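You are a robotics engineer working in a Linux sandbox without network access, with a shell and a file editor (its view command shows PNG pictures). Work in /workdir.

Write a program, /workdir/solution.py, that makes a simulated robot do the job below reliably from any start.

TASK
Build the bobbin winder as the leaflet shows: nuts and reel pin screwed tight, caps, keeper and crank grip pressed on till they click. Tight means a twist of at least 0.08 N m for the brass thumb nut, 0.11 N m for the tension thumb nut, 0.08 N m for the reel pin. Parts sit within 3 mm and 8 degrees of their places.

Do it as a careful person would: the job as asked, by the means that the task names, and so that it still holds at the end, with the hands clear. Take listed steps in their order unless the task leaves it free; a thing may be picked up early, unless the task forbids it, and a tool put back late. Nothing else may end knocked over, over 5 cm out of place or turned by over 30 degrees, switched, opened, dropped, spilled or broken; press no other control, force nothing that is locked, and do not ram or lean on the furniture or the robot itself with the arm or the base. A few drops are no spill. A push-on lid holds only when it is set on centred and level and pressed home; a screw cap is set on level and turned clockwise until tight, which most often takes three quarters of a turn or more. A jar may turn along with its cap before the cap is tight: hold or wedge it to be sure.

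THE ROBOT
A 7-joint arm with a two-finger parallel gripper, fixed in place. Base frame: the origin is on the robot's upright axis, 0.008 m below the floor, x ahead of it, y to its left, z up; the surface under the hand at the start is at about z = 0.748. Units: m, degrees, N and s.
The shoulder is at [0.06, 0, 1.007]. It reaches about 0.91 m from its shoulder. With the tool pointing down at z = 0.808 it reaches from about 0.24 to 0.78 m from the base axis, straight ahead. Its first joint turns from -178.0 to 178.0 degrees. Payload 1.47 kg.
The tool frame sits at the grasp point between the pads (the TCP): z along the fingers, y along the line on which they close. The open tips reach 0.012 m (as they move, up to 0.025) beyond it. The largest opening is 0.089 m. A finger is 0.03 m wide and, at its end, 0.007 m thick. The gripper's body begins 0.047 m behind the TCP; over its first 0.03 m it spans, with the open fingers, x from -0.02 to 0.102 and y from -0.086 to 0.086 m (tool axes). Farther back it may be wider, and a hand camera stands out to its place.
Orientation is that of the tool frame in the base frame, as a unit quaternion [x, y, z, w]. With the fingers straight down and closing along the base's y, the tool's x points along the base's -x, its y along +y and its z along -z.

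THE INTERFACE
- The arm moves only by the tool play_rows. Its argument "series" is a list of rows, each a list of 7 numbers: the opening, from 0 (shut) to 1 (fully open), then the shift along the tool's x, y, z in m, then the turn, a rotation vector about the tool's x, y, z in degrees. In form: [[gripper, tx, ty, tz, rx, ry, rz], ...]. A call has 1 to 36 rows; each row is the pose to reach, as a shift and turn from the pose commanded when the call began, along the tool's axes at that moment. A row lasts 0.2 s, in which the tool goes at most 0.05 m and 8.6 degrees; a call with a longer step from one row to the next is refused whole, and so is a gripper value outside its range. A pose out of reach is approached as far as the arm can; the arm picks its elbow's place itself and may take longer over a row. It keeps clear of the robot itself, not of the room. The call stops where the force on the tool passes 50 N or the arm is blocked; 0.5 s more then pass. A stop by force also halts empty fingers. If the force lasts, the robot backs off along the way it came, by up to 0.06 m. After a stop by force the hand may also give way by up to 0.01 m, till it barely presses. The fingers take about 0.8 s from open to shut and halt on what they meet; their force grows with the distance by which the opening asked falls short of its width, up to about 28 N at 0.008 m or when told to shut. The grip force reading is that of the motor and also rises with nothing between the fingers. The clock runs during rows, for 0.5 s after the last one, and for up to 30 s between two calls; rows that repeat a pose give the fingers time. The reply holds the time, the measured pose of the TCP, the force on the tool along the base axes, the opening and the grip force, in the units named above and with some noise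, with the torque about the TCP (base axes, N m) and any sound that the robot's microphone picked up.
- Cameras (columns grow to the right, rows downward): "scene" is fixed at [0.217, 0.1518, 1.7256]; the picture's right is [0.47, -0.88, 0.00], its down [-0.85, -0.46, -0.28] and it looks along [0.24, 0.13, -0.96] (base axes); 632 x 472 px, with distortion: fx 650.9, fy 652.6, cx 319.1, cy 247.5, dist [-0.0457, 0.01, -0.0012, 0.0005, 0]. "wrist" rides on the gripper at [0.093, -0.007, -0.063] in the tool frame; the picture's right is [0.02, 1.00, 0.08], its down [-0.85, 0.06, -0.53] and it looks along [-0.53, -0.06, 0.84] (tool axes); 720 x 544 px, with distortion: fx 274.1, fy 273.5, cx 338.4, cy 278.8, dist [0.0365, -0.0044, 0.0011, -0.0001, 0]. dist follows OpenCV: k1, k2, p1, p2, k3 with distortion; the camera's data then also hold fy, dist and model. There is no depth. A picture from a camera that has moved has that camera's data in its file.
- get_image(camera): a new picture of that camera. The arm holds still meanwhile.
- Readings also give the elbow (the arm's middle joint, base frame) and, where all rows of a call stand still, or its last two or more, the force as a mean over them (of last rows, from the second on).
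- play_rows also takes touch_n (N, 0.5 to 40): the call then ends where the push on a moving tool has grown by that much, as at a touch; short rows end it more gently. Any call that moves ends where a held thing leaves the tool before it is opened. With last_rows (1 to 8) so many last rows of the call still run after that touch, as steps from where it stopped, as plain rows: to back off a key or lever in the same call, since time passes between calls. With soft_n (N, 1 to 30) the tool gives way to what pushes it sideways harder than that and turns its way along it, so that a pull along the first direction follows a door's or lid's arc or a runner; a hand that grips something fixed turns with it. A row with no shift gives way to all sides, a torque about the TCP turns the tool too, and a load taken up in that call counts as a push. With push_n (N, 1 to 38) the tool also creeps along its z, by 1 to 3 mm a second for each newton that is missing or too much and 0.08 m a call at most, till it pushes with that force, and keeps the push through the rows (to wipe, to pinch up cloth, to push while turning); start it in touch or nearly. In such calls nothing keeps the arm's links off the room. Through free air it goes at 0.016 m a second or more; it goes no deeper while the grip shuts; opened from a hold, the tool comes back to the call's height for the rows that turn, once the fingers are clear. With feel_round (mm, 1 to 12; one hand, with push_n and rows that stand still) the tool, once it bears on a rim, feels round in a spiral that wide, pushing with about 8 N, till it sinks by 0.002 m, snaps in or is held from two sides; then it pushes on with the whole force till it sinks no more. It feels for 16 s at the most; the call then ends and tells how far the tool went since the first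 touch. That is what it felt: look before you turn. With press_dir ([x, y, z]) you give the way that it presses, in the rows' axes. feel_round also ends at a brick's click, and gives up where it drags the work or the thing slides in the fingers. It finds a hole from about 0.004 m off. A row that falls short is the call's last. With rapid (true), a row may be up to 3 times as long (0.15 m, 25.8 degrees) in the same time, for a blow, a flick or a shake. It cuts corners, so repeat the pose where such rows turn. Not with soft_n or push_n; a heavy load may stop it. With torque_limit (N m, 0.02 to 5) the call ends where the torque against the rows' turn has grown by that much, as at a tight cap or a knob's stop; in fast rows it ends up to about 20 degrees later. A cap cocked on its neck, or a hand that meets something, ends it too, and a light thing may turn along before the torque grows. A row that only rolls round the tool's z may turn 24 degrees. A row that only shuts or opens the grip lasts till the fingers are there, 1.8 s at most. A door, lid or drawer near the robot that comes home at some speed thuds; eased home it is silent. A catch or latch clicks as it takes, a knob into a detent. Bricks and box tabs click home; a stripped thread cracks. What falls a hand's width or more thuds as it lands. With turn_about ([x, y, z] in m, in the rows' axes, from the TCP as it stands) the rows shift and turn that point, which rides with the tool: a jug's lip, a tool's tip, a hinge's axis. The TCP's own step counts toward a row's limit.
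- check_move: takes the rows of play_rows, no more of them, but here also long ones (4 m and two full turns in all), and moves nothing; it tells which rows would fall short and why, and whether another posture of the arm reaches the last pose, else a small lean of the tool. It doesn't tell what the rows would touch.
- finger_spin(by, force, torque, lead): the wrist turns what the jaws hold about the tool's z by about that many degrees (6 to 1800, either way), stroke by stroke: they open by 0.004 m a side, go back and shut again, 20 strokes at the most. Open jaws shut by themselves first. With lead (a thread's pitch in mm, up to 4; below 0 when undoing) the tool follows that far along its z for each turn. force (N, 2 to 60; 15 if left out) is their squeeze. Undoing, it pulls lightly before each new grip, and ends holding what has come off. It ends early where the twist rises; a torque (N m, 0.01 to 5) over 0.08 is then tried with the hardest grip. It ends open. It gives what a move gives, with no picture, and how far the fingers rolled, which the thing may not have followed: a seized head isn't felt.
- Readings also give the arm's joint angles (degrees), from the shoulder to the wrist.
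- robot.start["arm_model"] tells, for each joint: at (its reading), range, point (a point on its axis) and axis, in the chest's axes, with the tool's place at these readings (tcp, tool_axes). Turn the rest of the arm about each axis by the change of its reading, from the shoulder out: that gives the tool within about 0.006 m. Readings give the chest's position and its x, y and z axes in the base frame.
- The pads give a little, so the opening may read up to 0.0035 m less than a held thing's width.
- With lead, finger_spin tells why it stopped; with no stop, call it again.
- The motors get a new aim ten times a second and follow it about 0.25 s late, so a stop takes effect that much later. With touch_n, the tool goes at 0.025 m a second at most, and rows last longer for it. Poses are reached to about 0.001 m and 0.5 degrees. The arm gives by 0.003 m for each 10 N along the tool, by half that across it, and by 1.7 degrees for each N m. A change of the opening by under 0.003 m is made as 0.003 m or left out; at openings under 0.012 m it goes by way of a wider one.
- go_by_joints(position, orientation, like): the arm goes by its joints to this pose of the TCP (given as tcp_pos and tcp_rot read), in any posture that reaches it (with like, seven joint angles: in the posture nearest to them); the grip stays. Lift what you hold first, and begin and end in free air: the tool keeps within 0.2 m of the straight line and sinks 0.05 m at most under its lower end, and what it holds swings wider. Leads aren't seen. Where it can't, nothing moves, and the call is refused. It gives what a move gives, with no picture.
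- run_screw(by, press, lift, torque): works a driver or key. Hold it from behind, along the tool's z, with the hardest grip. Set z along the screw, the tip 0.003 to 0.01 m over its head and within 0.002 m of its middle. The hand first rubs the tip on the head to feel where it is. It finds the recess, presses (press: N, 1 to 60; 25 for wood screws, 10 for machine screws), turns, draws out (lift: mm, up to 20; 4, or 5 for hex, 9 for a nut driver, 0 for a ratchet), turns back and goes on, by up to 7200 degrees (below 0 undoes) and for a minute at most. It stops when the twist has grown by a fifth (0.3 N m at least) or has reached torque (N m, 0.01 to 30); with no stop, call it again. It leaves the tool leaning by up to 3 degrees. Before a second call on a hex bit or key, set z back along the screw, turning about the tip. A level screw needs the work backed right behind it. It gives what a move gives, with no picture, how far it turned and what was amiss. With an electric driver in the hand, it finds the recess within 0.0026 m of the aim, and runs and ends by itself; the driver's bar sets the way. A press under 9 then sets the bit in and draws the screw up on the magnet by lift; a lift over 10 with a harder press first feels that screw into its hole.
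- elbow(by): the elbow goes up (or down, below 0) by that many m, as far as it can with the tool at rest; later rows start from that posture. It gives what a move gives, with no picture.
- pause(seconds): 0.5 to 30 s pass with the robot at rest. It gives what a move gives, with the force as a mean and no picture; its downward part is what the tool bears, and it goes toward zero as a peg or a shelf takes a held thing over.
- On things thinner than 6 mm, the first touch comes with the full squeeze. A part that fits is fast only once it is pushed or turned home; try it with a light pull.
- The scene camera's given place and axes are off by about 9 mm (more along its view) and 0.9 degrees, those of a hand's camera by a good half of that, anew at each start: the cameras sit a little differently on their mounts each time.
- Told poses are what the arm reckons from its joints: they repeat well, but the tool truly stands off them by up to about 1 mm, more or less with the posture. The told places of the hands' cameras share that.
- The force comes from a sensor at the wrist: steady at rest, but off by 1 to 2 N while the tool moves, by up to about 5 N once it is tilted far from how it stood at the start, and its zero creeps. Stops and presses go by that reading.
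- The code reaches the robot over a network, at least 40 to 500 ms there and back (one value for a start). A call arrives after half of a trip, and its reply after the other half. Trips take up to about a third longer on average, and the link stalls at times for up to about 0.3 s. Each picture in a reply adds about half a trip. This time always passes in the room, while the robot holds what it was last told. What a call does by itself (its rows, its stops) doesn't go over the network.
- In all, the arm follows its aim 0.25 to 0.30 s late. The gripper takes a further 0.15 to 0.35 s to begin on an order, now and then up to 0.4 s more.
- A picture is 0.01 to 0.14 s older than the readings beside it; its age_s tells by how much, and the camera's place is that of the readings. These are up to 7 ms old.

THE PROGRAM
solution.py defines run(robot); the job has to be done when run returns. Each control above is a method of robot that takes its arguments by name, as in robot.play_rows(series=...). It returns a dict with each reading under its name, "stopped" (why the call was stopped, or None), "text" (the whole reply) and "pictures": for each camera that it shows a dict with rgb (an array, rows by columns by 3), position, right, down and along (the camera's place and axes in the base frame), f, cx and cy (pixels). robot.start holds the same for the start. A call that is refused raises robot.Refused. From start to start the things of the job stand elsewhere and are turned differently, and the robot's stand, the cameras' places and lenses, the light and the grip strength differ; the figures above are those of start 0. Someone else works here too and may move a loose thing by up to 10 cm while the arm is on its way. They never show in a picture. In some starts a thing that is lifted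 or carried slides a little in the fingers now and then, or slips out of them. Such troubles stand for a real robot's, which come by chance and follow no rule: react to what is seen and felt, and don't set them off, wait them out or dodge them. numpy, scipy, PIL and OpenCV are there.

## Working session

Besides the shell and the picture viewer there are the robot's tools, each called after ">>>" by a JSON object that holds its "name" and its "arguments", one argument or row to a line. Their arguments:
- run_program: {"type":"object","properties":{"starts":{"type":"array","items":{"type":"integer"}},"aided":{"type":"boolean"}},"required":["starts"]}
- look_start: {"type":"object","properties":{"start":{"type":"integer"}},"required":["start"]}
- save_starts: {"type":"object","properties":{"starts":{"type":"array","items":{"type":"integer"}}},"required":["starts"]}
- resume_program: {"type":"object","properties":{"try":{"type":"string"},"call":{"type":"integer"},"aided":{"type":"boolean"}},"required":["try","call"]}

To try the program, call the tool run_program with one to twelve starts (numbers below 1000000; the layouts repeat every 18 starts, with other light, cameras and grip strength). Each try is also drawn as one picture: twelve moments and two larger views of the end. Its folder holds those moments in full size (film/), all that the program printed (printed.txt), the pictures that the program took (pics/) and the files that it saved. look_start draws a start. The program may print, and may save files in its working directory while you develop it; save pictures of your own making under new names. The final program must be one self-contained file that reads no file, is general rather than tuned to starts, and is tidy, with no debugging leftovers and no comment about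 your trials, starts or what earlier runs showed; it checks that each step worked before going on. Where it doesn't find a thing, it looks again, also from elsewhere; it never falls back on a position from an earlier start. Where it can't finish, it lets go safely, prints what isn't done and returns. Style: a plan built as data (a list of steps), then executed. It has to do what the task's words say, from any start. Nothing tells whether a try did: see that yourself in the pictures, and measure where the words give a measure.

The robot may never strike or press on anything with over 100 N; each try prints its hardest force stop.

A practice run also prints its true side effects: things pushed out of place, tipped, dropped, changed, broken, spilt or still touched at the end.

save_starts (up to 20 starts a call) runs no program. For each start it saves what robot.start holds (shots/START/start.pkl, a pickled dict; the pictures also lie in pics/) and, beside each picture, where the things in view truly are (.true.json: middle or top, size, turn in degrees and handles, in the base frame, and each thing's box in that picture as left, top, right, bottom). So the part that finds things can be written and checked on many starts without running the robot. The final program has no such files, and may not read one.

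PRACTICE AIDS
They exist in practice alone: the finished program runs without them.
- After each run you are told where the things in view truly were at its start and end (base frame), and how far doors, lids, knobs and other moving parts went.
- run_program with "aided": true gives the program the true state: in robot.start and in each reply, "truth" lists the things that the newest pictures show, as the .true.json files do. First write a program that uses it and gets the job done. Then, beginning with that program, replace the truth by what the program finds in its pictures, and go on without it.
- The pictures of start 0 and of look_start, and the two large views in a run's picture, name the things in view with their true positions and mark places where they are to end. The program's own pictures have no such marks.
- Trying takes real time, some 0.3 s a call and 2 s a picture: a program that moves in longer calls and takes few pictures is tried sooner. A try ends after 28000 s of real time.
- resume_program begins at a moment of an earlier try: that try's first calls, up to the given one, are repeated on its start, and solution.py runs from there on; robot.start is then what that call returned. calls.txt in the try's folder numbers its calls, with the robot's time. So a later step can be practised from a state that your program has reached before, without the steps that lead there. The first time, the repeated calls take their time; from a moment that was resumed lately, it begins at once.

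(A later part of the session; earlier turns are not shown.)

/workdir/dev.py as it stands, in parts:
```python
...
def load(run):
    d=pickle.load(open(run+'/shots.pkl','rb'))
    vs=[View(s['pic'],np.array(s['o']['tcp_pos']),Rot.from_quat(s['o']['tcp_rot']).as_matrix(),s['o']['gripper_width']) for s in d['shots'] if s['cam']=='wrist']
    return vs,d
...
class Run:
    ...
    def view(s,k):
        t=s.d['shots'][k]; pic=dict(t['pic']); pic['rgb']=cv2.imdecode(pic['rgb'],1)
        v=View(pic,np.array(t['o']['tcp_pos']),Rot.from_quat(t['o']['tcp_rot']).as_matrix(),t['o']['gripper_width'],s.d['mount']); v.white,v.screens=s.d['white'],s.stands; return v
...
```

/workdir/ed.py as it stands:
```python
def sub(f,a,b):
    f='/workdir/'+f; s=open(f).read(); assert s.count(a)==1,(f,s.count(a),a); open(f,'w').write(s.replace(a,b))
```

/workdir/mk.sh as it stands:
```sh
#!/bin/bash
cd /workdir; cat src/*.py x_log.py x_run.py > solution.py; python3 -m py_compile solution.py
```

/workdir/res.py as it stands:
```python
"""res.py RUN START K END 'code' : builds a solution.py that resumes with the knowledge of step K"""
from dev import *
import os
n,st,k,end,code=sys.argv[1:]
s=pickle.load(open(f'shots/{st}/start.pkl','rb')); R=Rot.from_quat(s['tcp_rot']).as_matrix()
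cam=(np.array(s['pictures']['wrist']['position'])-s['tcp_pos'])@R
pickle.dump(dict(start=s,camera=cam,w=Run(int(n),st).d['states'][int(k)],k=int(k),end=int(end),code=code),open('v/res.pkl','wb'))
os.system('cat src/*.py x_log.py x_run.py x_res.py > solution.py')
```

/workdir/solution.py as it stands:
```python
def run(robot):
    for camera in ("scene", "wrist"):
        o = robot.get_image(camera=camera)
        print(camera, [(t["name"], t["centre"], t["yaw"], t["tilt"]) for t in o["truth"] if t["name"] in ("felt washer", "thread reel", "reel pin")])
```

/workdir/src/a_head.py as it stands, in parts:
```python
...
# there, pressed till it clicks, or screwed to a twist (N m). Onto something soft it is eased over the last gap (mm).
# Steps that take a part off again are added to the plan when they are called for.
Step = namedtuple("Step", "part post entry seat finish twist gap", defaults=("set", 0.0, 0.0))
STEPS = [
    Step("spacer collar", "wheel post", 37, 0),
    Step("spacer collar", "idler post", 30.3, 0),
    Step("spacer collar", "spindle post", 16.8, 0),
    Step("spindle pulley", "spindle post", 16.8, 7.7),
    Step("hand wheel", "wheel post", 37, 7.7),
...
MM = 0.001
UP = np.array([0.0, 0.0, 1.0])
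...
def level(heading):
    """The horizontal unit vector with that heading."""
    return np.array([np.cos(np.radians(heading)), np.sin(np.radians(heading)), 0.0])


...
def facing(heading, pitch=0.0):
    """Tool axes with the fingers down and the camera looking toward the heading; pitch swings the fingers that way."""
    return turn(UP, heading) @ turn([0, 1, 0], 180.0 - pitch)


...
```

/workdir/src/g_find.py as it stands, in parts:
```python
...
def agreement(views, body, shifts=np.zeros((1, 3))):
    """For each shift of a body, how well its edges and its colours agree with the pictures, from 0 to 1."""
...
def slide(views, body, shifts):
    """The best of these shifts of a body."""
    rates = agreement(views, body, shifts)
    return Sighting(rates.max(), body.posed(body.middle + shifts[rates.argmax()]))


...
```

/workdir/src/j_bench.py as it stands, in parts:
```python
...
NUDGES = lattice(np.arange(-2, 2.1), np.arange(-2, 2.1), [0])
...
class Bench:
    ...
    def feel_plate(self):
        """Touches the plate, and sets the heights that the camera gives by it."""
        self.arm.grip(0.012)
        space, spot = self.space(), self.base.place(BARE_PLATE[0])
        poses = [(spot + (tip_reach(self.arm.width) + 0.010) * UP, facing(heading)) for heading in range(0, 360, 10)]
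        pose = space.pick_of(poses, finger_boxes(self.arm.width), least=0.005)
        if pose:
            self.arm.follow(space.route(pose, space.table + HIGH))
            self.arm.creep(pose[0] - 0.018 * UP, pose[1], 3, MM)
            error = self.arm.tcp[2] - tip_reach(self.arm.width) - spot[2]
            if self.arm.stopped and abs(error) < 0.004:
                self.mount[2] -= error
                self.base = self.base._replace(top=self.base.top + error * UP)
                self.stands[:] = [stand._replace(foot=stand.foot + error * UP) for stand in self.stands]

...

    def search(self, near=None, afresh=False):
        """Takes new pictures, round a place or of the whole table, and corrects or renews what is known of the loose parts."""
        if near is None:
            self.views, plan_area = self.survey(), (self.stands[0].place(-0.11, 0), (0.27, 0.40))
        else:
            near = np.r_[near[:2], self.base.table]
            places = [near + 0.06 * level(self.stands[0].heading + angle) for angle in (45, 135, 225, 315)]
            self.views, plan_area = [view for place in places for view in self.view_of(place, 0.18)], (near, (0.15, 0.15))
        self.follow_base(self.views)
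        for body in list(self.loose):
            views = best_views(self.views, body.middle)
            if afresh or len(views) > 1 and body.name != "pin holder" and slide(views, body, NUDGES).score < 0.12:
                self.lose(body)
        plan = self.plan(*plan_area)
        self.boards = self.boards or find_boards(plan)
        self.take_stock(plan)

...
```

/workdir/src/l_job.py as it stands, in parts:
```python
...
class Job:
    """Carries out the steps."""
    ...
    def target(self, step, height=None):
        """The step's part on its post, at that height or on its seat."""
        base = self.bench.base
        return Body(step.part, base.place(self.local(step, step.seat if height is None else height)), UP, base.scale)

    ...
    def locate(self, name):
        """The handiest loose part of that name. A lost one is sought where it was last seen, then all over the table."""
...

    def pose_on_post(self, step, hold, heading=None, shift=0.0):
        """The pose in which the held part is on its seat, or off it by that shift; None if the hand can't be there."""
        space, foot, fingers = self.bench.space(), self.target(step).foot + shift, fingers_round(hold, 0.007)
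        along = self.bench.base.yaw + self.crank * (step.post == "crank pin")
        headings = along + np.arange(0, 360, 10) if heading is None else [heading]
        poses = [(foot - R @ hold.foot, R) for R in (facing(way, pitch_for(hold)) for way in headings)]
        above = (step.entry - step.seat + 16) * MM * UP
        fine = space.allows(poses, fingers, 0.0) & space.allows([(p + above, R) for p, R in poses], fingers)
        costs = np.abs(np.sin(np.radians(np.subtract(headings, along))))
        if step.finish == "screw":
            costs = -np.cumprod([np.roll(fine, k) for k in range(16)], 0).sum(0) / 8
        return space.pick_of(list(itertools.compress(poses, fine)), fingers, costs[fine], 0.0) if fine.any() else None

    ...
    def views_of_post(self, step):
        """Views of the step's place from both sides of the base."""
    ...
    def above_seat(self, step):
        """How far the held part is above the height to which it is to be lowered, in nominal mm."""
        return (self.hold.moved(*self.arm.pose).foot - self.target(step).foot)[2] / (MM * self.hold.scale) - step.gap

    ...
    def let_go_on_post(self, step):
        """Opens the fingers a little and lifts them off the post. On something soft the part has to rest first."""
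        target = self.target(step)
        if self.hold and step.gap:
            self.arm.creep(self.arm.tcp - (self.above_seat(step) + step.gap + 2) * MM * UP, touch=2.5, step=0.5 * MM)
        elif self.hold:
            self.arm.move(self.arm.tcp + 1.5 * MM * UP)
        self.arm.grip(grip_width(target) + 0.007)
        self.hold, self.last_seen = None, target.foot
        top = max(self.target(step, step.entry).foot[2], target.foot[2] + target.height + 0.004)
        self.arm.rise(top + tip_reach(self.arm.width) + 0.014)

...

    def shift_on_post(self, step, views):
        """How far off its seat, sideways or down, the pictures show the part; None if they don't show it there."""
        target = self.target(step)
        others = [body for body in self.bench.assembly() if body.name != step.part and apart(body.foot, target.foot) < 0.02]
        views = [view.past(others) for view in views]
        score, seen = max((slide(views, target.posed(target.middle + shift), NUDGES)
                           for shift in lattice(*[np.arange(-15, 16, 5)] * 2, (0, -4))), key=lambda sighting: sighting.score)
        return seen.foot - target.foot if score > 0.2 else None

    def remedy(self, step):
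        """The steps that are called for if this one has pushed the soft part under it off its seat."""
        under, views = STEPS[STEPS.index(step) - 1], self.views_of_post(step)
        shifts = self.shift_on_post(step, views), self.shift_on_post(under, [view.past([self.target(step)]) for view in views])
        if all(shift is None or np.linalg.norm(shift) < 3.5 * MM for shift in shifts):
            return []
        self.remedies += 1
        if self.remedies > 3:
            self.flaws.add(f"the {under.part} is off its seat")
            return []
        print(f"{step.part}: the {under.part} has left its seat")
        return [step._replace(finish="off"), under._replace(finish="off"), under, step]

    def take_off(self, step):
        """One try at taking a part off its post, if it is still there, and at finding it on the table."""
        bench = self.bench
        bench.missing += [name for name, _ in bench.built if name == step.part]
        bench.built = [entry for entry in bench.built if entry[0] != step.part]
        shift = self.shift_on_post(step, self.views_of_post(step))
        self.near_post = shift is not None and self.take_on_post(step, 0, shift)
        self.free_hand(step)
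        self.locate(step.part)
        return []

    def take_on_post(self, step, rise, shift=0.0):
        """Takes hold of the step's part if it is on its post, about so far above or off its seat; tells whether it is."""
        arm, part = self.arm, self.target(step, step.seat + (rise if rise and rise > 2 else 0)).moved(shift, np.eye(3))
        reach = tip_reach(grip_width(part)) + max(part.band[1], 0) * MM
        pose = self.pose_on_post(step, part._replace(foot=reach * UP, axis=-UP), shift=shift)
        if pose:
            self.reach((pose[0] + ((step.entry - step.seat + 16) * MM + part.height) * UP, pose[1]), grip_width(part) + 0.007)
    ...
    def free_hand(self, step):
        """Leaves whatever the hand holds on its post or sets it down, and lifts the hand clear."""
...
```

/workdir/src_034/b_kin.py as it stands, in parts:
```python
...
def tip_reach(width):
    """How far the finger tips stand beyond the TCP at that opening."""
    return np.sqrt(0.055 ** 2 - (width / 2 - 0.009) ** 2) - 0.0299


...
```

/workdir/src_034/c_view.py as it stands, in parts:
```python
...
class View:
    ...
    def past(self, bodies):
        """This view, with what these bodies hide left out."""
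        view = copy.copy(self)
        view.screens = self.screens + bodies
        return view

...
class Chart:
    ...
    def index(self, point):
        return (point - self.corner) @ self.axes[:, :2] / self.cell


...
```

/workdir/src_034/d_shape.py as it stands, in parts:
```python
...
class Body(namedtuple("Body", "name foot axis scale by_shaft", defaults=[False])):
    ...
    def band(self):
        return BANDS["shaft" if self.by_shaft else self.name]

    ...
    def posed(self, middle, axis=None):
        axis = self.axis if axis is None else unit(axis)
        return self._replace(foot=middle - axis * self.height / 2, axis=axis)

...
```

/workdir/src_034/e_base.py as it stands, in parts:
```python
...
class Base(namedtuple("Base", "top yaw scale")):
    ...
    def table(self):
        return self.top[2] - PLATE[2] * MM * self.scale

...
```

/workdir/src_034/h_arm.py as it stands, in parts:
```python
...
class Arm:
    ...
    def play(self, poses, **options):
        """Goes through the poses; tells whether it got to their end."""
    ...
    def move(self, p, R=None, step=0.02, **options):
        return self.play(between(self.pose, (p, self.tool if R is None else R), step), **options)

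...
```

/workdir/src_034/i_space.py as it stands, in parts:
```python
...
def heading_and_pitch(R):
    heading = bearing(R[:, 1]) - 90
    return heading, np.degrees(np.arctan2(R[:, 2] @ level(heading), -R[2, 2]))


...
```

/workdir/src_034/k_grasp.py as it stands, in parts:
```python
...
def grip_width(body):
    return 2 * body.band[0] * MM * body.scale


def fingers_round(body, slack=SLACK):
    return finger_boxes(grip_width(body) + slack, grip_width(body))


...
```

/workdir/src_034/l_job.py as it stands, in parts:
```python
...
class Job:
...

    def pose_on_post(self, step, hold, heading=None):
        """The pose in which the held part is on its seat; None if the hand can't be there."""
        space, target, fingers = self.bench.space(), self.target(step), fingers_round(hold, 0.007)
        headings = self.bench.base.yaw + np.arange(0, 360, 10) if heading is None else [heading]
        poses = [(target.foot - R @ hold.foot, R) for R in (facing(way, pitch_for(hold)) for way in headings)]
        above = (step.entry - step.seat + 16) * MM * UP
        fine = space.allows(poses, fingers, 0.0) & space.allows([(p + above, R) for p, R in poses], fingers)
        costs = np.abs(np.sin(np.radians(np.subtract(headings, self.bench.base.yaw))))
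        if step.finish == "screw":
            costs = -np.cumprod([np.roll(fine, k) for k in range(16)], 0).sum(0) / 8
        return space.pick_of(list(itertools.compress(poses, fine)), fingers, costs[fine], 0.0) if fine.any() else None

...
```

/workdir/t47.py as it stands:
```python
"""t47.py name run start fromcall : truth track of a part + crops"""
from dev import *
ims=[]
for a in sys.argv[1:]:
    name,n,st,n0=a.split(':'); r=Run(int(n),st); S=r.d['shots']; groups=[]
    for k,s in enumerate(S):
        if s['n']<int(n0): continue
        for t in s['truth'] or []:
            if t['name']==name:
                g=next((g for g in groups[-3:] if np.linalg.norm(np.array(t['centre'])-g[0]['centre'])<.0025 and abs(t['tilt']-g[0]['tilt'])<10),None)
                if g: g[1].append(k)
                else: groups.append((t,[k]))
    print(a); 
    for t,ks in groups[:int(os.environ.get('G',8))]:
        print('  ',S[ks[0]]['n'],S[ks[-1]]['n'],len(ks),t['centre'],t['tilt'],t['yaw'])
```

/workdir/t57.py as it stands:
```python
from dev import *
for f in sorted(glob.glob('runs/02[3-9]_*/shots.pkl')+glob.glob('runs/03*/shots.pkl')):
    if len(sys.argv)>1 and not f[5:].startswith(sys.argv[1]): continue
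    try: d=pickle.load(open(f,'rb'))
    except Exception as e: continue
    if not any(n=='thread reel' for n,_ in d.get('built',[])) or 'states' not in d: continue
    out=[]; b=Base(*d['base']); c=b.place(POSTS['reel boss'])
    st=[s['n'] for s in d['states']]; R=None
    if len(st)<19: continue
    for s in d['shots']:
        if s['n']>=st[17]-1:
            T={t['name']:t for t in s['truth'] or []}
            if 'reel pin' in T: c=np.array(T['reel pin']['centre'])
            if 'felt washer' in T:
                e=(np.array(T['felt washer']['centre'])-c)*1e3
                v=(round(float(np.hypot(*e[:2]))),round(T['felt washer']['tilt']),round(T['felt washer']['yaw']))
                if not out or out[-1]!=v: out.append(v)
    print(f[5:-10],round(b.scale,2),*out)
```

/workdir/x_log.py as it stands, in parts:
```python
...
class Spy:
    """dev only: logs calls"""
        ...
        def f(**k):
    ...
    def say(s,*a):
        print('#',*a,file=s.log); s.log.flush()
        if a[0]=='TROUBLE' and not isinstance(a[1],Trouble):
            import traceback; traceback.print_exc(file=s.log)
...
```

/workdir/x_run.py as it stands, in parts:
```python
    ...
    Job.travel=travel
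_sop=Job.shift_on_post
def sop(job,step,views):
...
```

```bash
cd /workdir; cat > x_felt.py <<'E'
import os
def run(robot):
    robot=Spy(robot); st=pickle.load(open('/workdir/shots/3040/start.pkl','rb'))
    robot.start={**st,**{k:v for k,v in robot.start.items() if k!='pictures'}}; arm=Arm(robot); arm.opening=0
    z0,xy=0.8188,(0.5378,0.1034); h0=heading_and_pitch(arm.tool)[0]
    at=lambda h: np.r_[xy,z0+h*MM]
    def see(tag):
        robot.get_image(camera='scene'); robot.shots.clear(); T={t['name']:t for t in robot.truth}; f=T.get('felt washer'); r=T.get('thread reel')
        e=f and np.round((np.array(f['centre'])[:2]-xy)*1e3,1)
        print(tag,r and r['yaw'],*([e,f['yaw']] if f else []),end=' | ',flush=True); return f and np.hypot(*e[:2])>4
    arm.move(at(3),facing(h0),step=0.004); a=0
    for k in range(40):
        for _ in range(2):
            P=[]
            for j in range(5):
                a+=0.37; P+=[(at(h),facing(h0-a)) for h in (2,1,0,-1,-2,0,2)]
            arm.play(P)
        if see(k) or arm.width<.02: break
E
cat src/*.py x_log.py x_felt.py > solution.py
```

```text
(no output)
```

>>> {"name": "resume_program", "arguments": {
  "try": "034_start3040",
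  "call": 801,
  "aided": true
}}

```text
start 3040: the program ran to its end; ended at 2350 s after 121 calls; force stops 0; side effects: bw reel is still touched; picture: runs/046_start3040/film.png
truly, at the start (base frame, m): winder base middle [0.476, 0.16, 0.766], turned -52.0 degrees; spacer collar middle [0.272, 0.276, 0.751], turned 58.0 degrees; spacer collar middle [0.253, 0.221, 0.745], turned 81.0 degrees; spacer collar middle [0.268, 0.329, 0.751], turned 60.0 degrees; hand wheel middle [0.432, 0.407, 0.76], turned 94.0 degrees; idler wheel middle [0.5, 0.517, 0.748], turned 147.0 degrees; spindle pulley middle [0.366, 0.106, 0.757], turned 0.0 degrees; bobbin middle [0.337, 0.14, 0.747], turned 103.0 degrees; tension disc middle [0.565, 0.027, 0.755], turned 134.0 degrees; tension disc middle [0.609, -0.019, 0.755], turned -36.0 degrees; tension spring middle [0.585, -0.119, 0.747], turned -81.0 degrees; felt washer middle [0.689, 0.055, 0.756], turned 124.0 degrees; thread reel middle [0.616, 0.193, 0.764], turned 157.0 degrees; brass thumb nut middle [0.402, 0.34, 0.753], turned 93.0 degrees; crank grip middle [0.618, 0.264, 0.748], turned -25.0 degrees; idler cap middle [0.605, 0.071, 0.753], turned 7.0 degrees
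truly, at the end (base frame, m): winder base middle [0.476, 0.159, 0.766], turned -52.0 degrees; hand wheel middle [0.436, 0.212, 0.775], turned -52.0 degrees; idler wheel middle [0.464, 0.174, 0.769], turned 95.0 degrees; spindle pulley middle [0.481, 0.153, 0.777], turned 7.0 degrees; bobbin middle [0.481, 0.153, 0.779], turned 134.0 degrees; tension disc middle [0.49, 0.113, 0.764], turned 142.0 degrees; tension disc middle [0.49, 0.113, 0.767], turned -20.0 degrees; felt washer middle [0.537, 0.105, 0.777], turned 7.0 degrees; thread reel middle [0.538, 0.104, 0.801], turned -8.0 degrees; brass thumb nut middle [0.435, 0.212, 0.787], turned -59.0 degrees; crank grip middle [0.449, 0.194, 0.784], turned -135.0 degrees; idler cap middle [0.465, 0.174, 0.782], turned 16.0 degrees; bobbin keeper middle [0.481, 0.153, 0.791], turned 148.0 degrees; tension thumb nut middle [0.49, 0.113, 0.785], turned -74.0 degrees; reel pin middle [0.538, 0.104, 0.792], turned -71.0 degrees; reel cap middle [0.535, 0.3, 0.747], turned 70.0 degrees
0 141.0 [-0.8  0.6] 52.0 | 1 137.0 [-0.8  0.6] 52.0 | 2 133.0 [-0.8  0.6] 52.0 | 3 129.0 [-0.8  0.6] 52.0 | 4 126.0 [-0.8  0.6] 51.0 | 5 122.0 [-0.8  0.6] 50.0 | 6 118.0 [-0.8  0.6] 51.0 | 7 114.0 [-0.8  0.6] 50.0 | 8 110.0 [-0.8  0.6] 46.0 | 9 106.0 [-0.8  0.6] 45.0 | 10 102.0 [-0.8  0.6] 42.0 | 11 99.0 [-0.8  0.6] 39.0 | 12 95.0 [-0.8  0.6] 37.0 | 13 91.0 [-0.8  0.6] 35.0 | 14 88.0 [-0.8  0.6] 35.0 | 15 84.0 [-0.8  0.6] 35.0 | 16 80.0 [-0.8  0.6] 35.0 | 17 76.0 [-0.8  0.6] 34.0 | 18 73.0 [-0.8  0.6] 36.0 | 19 69.0 [-0.8  0.6] 36.0 | 20 65.0 [-0.8  0.6] 36.0 | 21 61.0 [-0.8  0.6] 35.0 | 22 58.0 [-0.8  0.6] 35.0 | 23 54.0 [-0.8  0.6] 34.0 | 24 50.0 [0.2 0.6] 34.0 | 25 46.0 [-0.8  0.6] 33.0 | 26 43.0 [-0.8  0.6] 33.0 | 27 39.0 [-0.8  0.6] 34.0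 | 28 33.0 [0.2 0.6] 33.0 | 29 29.0 [-0.8  0.6] 33.0 | 30 25.0 [0.2 0.6] 33.0 | 31 22.0 [-0.8  0.6] 29.0 | 32 18.0 [-0.8  0.6] 27.0 | 33 14.0 [-0.8  0.6] 25.0 | 34 11.0 [-0.8  0.6] 26.0 | 35 7.0 [-0.8  0.6] 22.0 | 36 3.0 [0.2 0.6] 18.0 | 37 0.0 [-0.8  0.6] 15.0 | 38 -4.0 [0.2 0.6] 11.0 | 39 -8.0 [-0.8  1.6] 7.0 |
```

```bash
cd /workdir; for r in 034_start3040 028_start3019 026_start1847; do echo $r; grep -v "tight at" runs/$r/printed.txt | cut -c1-90 | head -8; done; python3 t47.py "felt washer:028:3019:0" "felt washer:026:1847:0" | cut -c1-90; python3 t57.py 028
```

```text
034_start3040
spacer collar: the arm stopped short (stopped in row 8: the held thing left the tool; the 
crank grip: the arm stopped short (stopped in row 8: the held thing left the tool; the com
The bobbin winder is built.
028_start3019
The bobbin winder is built.
026_start1847
spindle pulley: the held thing left the tool
idler wheel: the held thing left the tool
bobbin keeper: the held thing left the tool
tension spring: the held thing left the tool
reel pin: the held thing left the tool
thread reel: the held thing left the tool
The bobbin winder is built.
felt washer:028:3019:0
   2 661 96 [0.566, -0.005, 0.747] 0 -74.0
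   667 667 1 [0.593, 0.233, 0.842] 0 -97.0
   673 683 3 [0.593, 0.232, 0.767] 0 -97.0
   688 716 5 [0.581, -0.149, 0.745] 23 -35.0
felt washer:026:1847:0
   2 918 158 [0.669, 0.089, 0.759] 0 155.0
   924 924 1 [0.557, 0.188, 0.853] 0 123.0
   930 988 15 [0.556, 0.188, 0.778] 0 123.0
   994 1023 5 [0.556, 0.177, 0.778] 2 -168.0
028_start3011 0.94 (1, 0, 141) (2, 0, 141)
028_start3014 1.02 (0, 0, -61)
028_start3017 1.02 (1, 0, 74)
028_start3018 0.94 (1, 0, -114) (1, 0, -141)
028_start3019 1.03 (0, 0, -97) (382, 23, -35)
028_start3020 1.04 (1, 0, -74) (5, 0, -75)
028_start3021 0.98 (0, 0, -161) (0, 0, -163)
028_start3022 0.95 (1, 0, 44)
028_start3023 1.02 (6, 0, -60) (3, 13, -60) (2, 0, -58)
```

```bash
cd /workdir; python3 - <<'E'
import re
from ed import sub
s=open('src/l_job.py').read()
a=s.index('    def shift_on_post(self'); b=s.index('        if pose:\n            self.reach((pose[0] + ((step.entry')
s=s[:a]+'''    def remedy(self, step):
        """Looks at the soft part under the step's part; gives the steps that put it back, if it has been thrown off."""
        under, views = STEPS[STEPS.index(step) - 1], self.views_of_post(step)
        part, soft = self.target(step), self.target(under)
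        seated, sunk = agreement(views, part, np.array([0 * UP, soft.foot - part.foot]))
        if sunk > seated and self.remedies < 3:
            print(f"{step.part}: the {under.part} is no longer under it")
            self.remedies += 1
            self.bench.unbuild(under.part)
            return [step._replace(finish="off"), under, step]
        views = [view.past([part]) for view in views]
        askew = [soft.posed(soft.middle + 0.010 * level(angle)) for angle in range(0, 360, 20)]
        if sunk > seated or max(slide(views, body, NUDGES).score for body in askew) > 0.25:
            self.flaws.add(f"the {under.part} is off its seat")
        return []

    def take_off(self, step):
        """One try at taking a part off its post, if it is still there, and at finding it on the table."""
        self.bench.unbuild(step.part)
        self.near_post = self.take_on_post(step, 0)
        self.free_hand(step)
        self.locate(step.part)
        return []

    def take_on_post(self, step, rise):
        """Takes hold of the step's part if it is on its post, about so far above its seat; tells whether it is."""
        arm, part = self.arm, self.target(step, step.seat + (rise if rise and rise > 2 else 0))
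        reach = tip_reach(grip_width(part)) + max(part.band[1], 0) * MM
        pose = self.pose_on_post(step, part._replace(foot=reach * UP, axis=-UP))
'''+s[b:]
open('src/l_job.py','w').write(s)
sub('src/l_job.py','''    def pose_on_post(self, step, hold, heading=None, shift=0.0):
        """The pose in which the held part is on its seat, or off it by that shift; None if the hand can't be there."""
        space, foot, fingers = self.bench.space(), self.target(step).foot + shift, fingers_round(hold, 0.007)
''','''    def pose_on_post(self, step, hold, heading=None):
        """The pose in which the held part is on its seat; None if the hand can't be there."""
        space, foot, fingers = self.bench.space(), self.target(step).foot, fingers_round(hold, 0.007)
''')
sub('src/l_job.py','''(self.above_seat(step) + step.gap + 2) * MM * UP, touch=2.5, step=0.5 * MM)''','''(self.above_seat(step) + step.gap + 1.5) * MM * UP, touch=10, step=MM)''')
sub('src/a_head.py','gap=2)','gap=3)')
sub('src/a_head.py','''# Steps that take a part off again are added to the plan when they are called for.
''','''# A step that takes a part off again is added to the plan when it is called for.
''')
sub('src/j_bench.py','''    def search(self, near=None''','''    def unbuild(self, name):
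        self.missing += [other for other, _ in self.built if other == name]
        self.built = [entry for entry in self.built if entry[0] != name]

    def search(self, near=None''')
s=open('x_run.py').read(); s=s[:s.index('_sop=Job')]+'''_rem=Job.remedy; _vop=Job.views_of_post
def vop(job,step): job.lastviews=_vop(job,step); return job.lastviews
def rem(job,step):
    o=_rem(job,step); V=job.lastviews; part,soft=job.target(step),job.target(STEPS[16])
    job.arm.robot.say('remedy',agreement(V,part,np.array([0*UP,soft.foot-part.foot])),'askew %.2f'%max(slide([v.past([part]) for v in V],soft.posed(soft.middle+.01*level(a)),NUDGES).score for a in range(0,360,20))); return o
Job.remedy=rem; Job.views_of_post=vop
'''; open('x_run.py','w').write(s)
E
awk 'length>128{print FILENAME":"FNR}' src/*.py; W=110 ./ev.sh 028_start3019 "STEP reel cap" 5 0; python3 res.py 28 3019 17 19 '
s=steps[0]; b.lose([x for x in b.loose if x.name=="thread reel"][0])
r=job.remedy(s); print([(x.part,x.finish) for x in r])
b.missing.remove(s.part); b.built.append((s.part,job.local(s,s.seat))); steps[:1]=r
'
```

```text
# left -.63
686 t1434 2} [.6027,.2312,.8161] h-183 p0 F [.7,.2,.3] w .0396 .0 J14,33,10 
687 t1435 4} [.6028,.2314,.8648] h-183 p0 F [.7,-.1,.3] w .0396 .1 J14,29,10 
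688 PIC 100
# onpost -1.0
# STEP reel cap
```

>>> {"name": "resume_program", "arguments": {
  "try": "028_start3019",
  "call": 687,
  "aided": true
}}

```text
start 3019: the program crashed; ended at 1773 s after 214 calls; force stops 0; side effects: none; picture: runs/047_start3019/film.png
truly, at the start (base frame, m): winder base middle [0.504, 0.22, 0.758], turned -3.0 degrees; spacer collar middle [0.721, 0.519, 0.736], turned -40.0 degrees; spacer collar middle [0.611, 0.554, 0.736], turned -149.0 degrees; spacer collar middle [0.495, 0.322, 0.736], turned 103.0 degrees; hand wheel middle [0.491, 0.453, 0.752], turned -70.0 degrees; idler wheel middle [0.625, 0.364, 0.739], turned -59.0 degrees; spindle pulley middle [0.601, 0.435, 0.755], turned -151.0 degrees; bobbin middle [0.462, 0.36, 0.738], turned -7.0 degrees; tension disc middle [0.448, 0.067, 0.747], turned -94.0 degrees; tension disc middle [0.447, -0.003, 0.747], turned -73.0 degrees; tension spring middle [0.648, 0.244, 0.738], turned -13.0 degrees; felt washer middle [0.566, -0.005, 0.747], turned -74.0 degrees; thread reel middle [0.748, -0.019, 0.756], turned 126.0 degrees; brass thumb nut middle [0.569, 0.328, 0.738], turned -43.0 degrees; crank grip middle [0.661, 0.177, 0.739], turned -15.0 degrees; idler cap middle [0.447, 0.525, 0.744], turned 12.0 degrees
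truly, at the end (base frame, m): winder base middle [0.504, 0.221, 0.758], turned -3.0 degrees; hand wheel middle [0.432, 0.225, 0.768], turned -2.0 degrees; idler wheel middle [0.484, 0.222, 0.762], turned -124.0 degrees; bobbin middle [0.513, 0.22, 0.773], turned 49.0 degrees; tension disc middle [0.552, 0.2, 0.759], turned -55.0 degrees; felt washer middle [0.581, -0.148, 0.74], turned -38.0 degrees; thread reel middle [0.589, 0.315, 0.756], turned -103.0 degrees; brass thumb nut middle [0.432, 0.225, 0.781], turned -26.0 degrees; crank grip middle [0.456, 0.224, 0.778], turned 158.0 degrees; idler cap middle [0.484, 0.222, 0.776], turned -13.0 degrees; bobbin keeper middle [0.513, 0.22, 0.786], turned -16.0 degrees; tension thumb nut middle [0.552, 0.2, 0.779], turned -74.0 degrees; reel pin middle [0.593, 0.232, 0.787], turned 33.0 degrees; reel cap middle [0.581, 0.141, 0.738], turned 66.0 degrees; rear housing middle [0.597, -0.103, 0.745], turned -91.0 degrees; front shell middle [0.598, -0.195, 0.744], turned -90.0 degrees
thread reel: the felt washer is no longer under it
[('thread reel', 'off'), ('felt washer', 'set'), ('thread reel', 'set')]
felt washer: the fingers met something on their way to the felt washer
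felt washer: the fingers met something on their way to the felt washer
felt washer: the fingers met something on their way to the felt washer
felt washer: the fingers met something on their way to the felt washer
felt washer: the fingers met something on their way to the felt washer
felt washer: the fingers met something on their way to the felt washer
felt washer: the fingers met something on their way to the felt washer
felt washer: the fingers met something on their way to the felt washer
felt washer: the fingers met something on their way to the felt washer
felt washer: the fingers met something on their way to the felt washer
Traceback (most recent call last):
  File "solution.py", line 2566, in run
    while steps: steps[:1]=job.do(steps[0])
                           ~~~~~~^^^^^^^^^^
  File "solution.py", line 2492, in do
    r=job.arm.robot; r.say('STEP',step.part); STATES.append(copy.deepcopy(dict(state(job.bench),n=r.n))); return _do(job,step)
                                                                                                                 ~~~^^^^^^^^^^
  File "solution.py", line 2441, in do
    raise Trouble(f"the {step.part} could not be fitted")
<run_path>.Trouble: the felt washer could not be fitted
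```

```bash
cd /workdir; grep "^# remedy" runs/047_start3019/log.txt; ./mk.sh
```

```text
# remedy [0.39 0.65] askew 0.00
```

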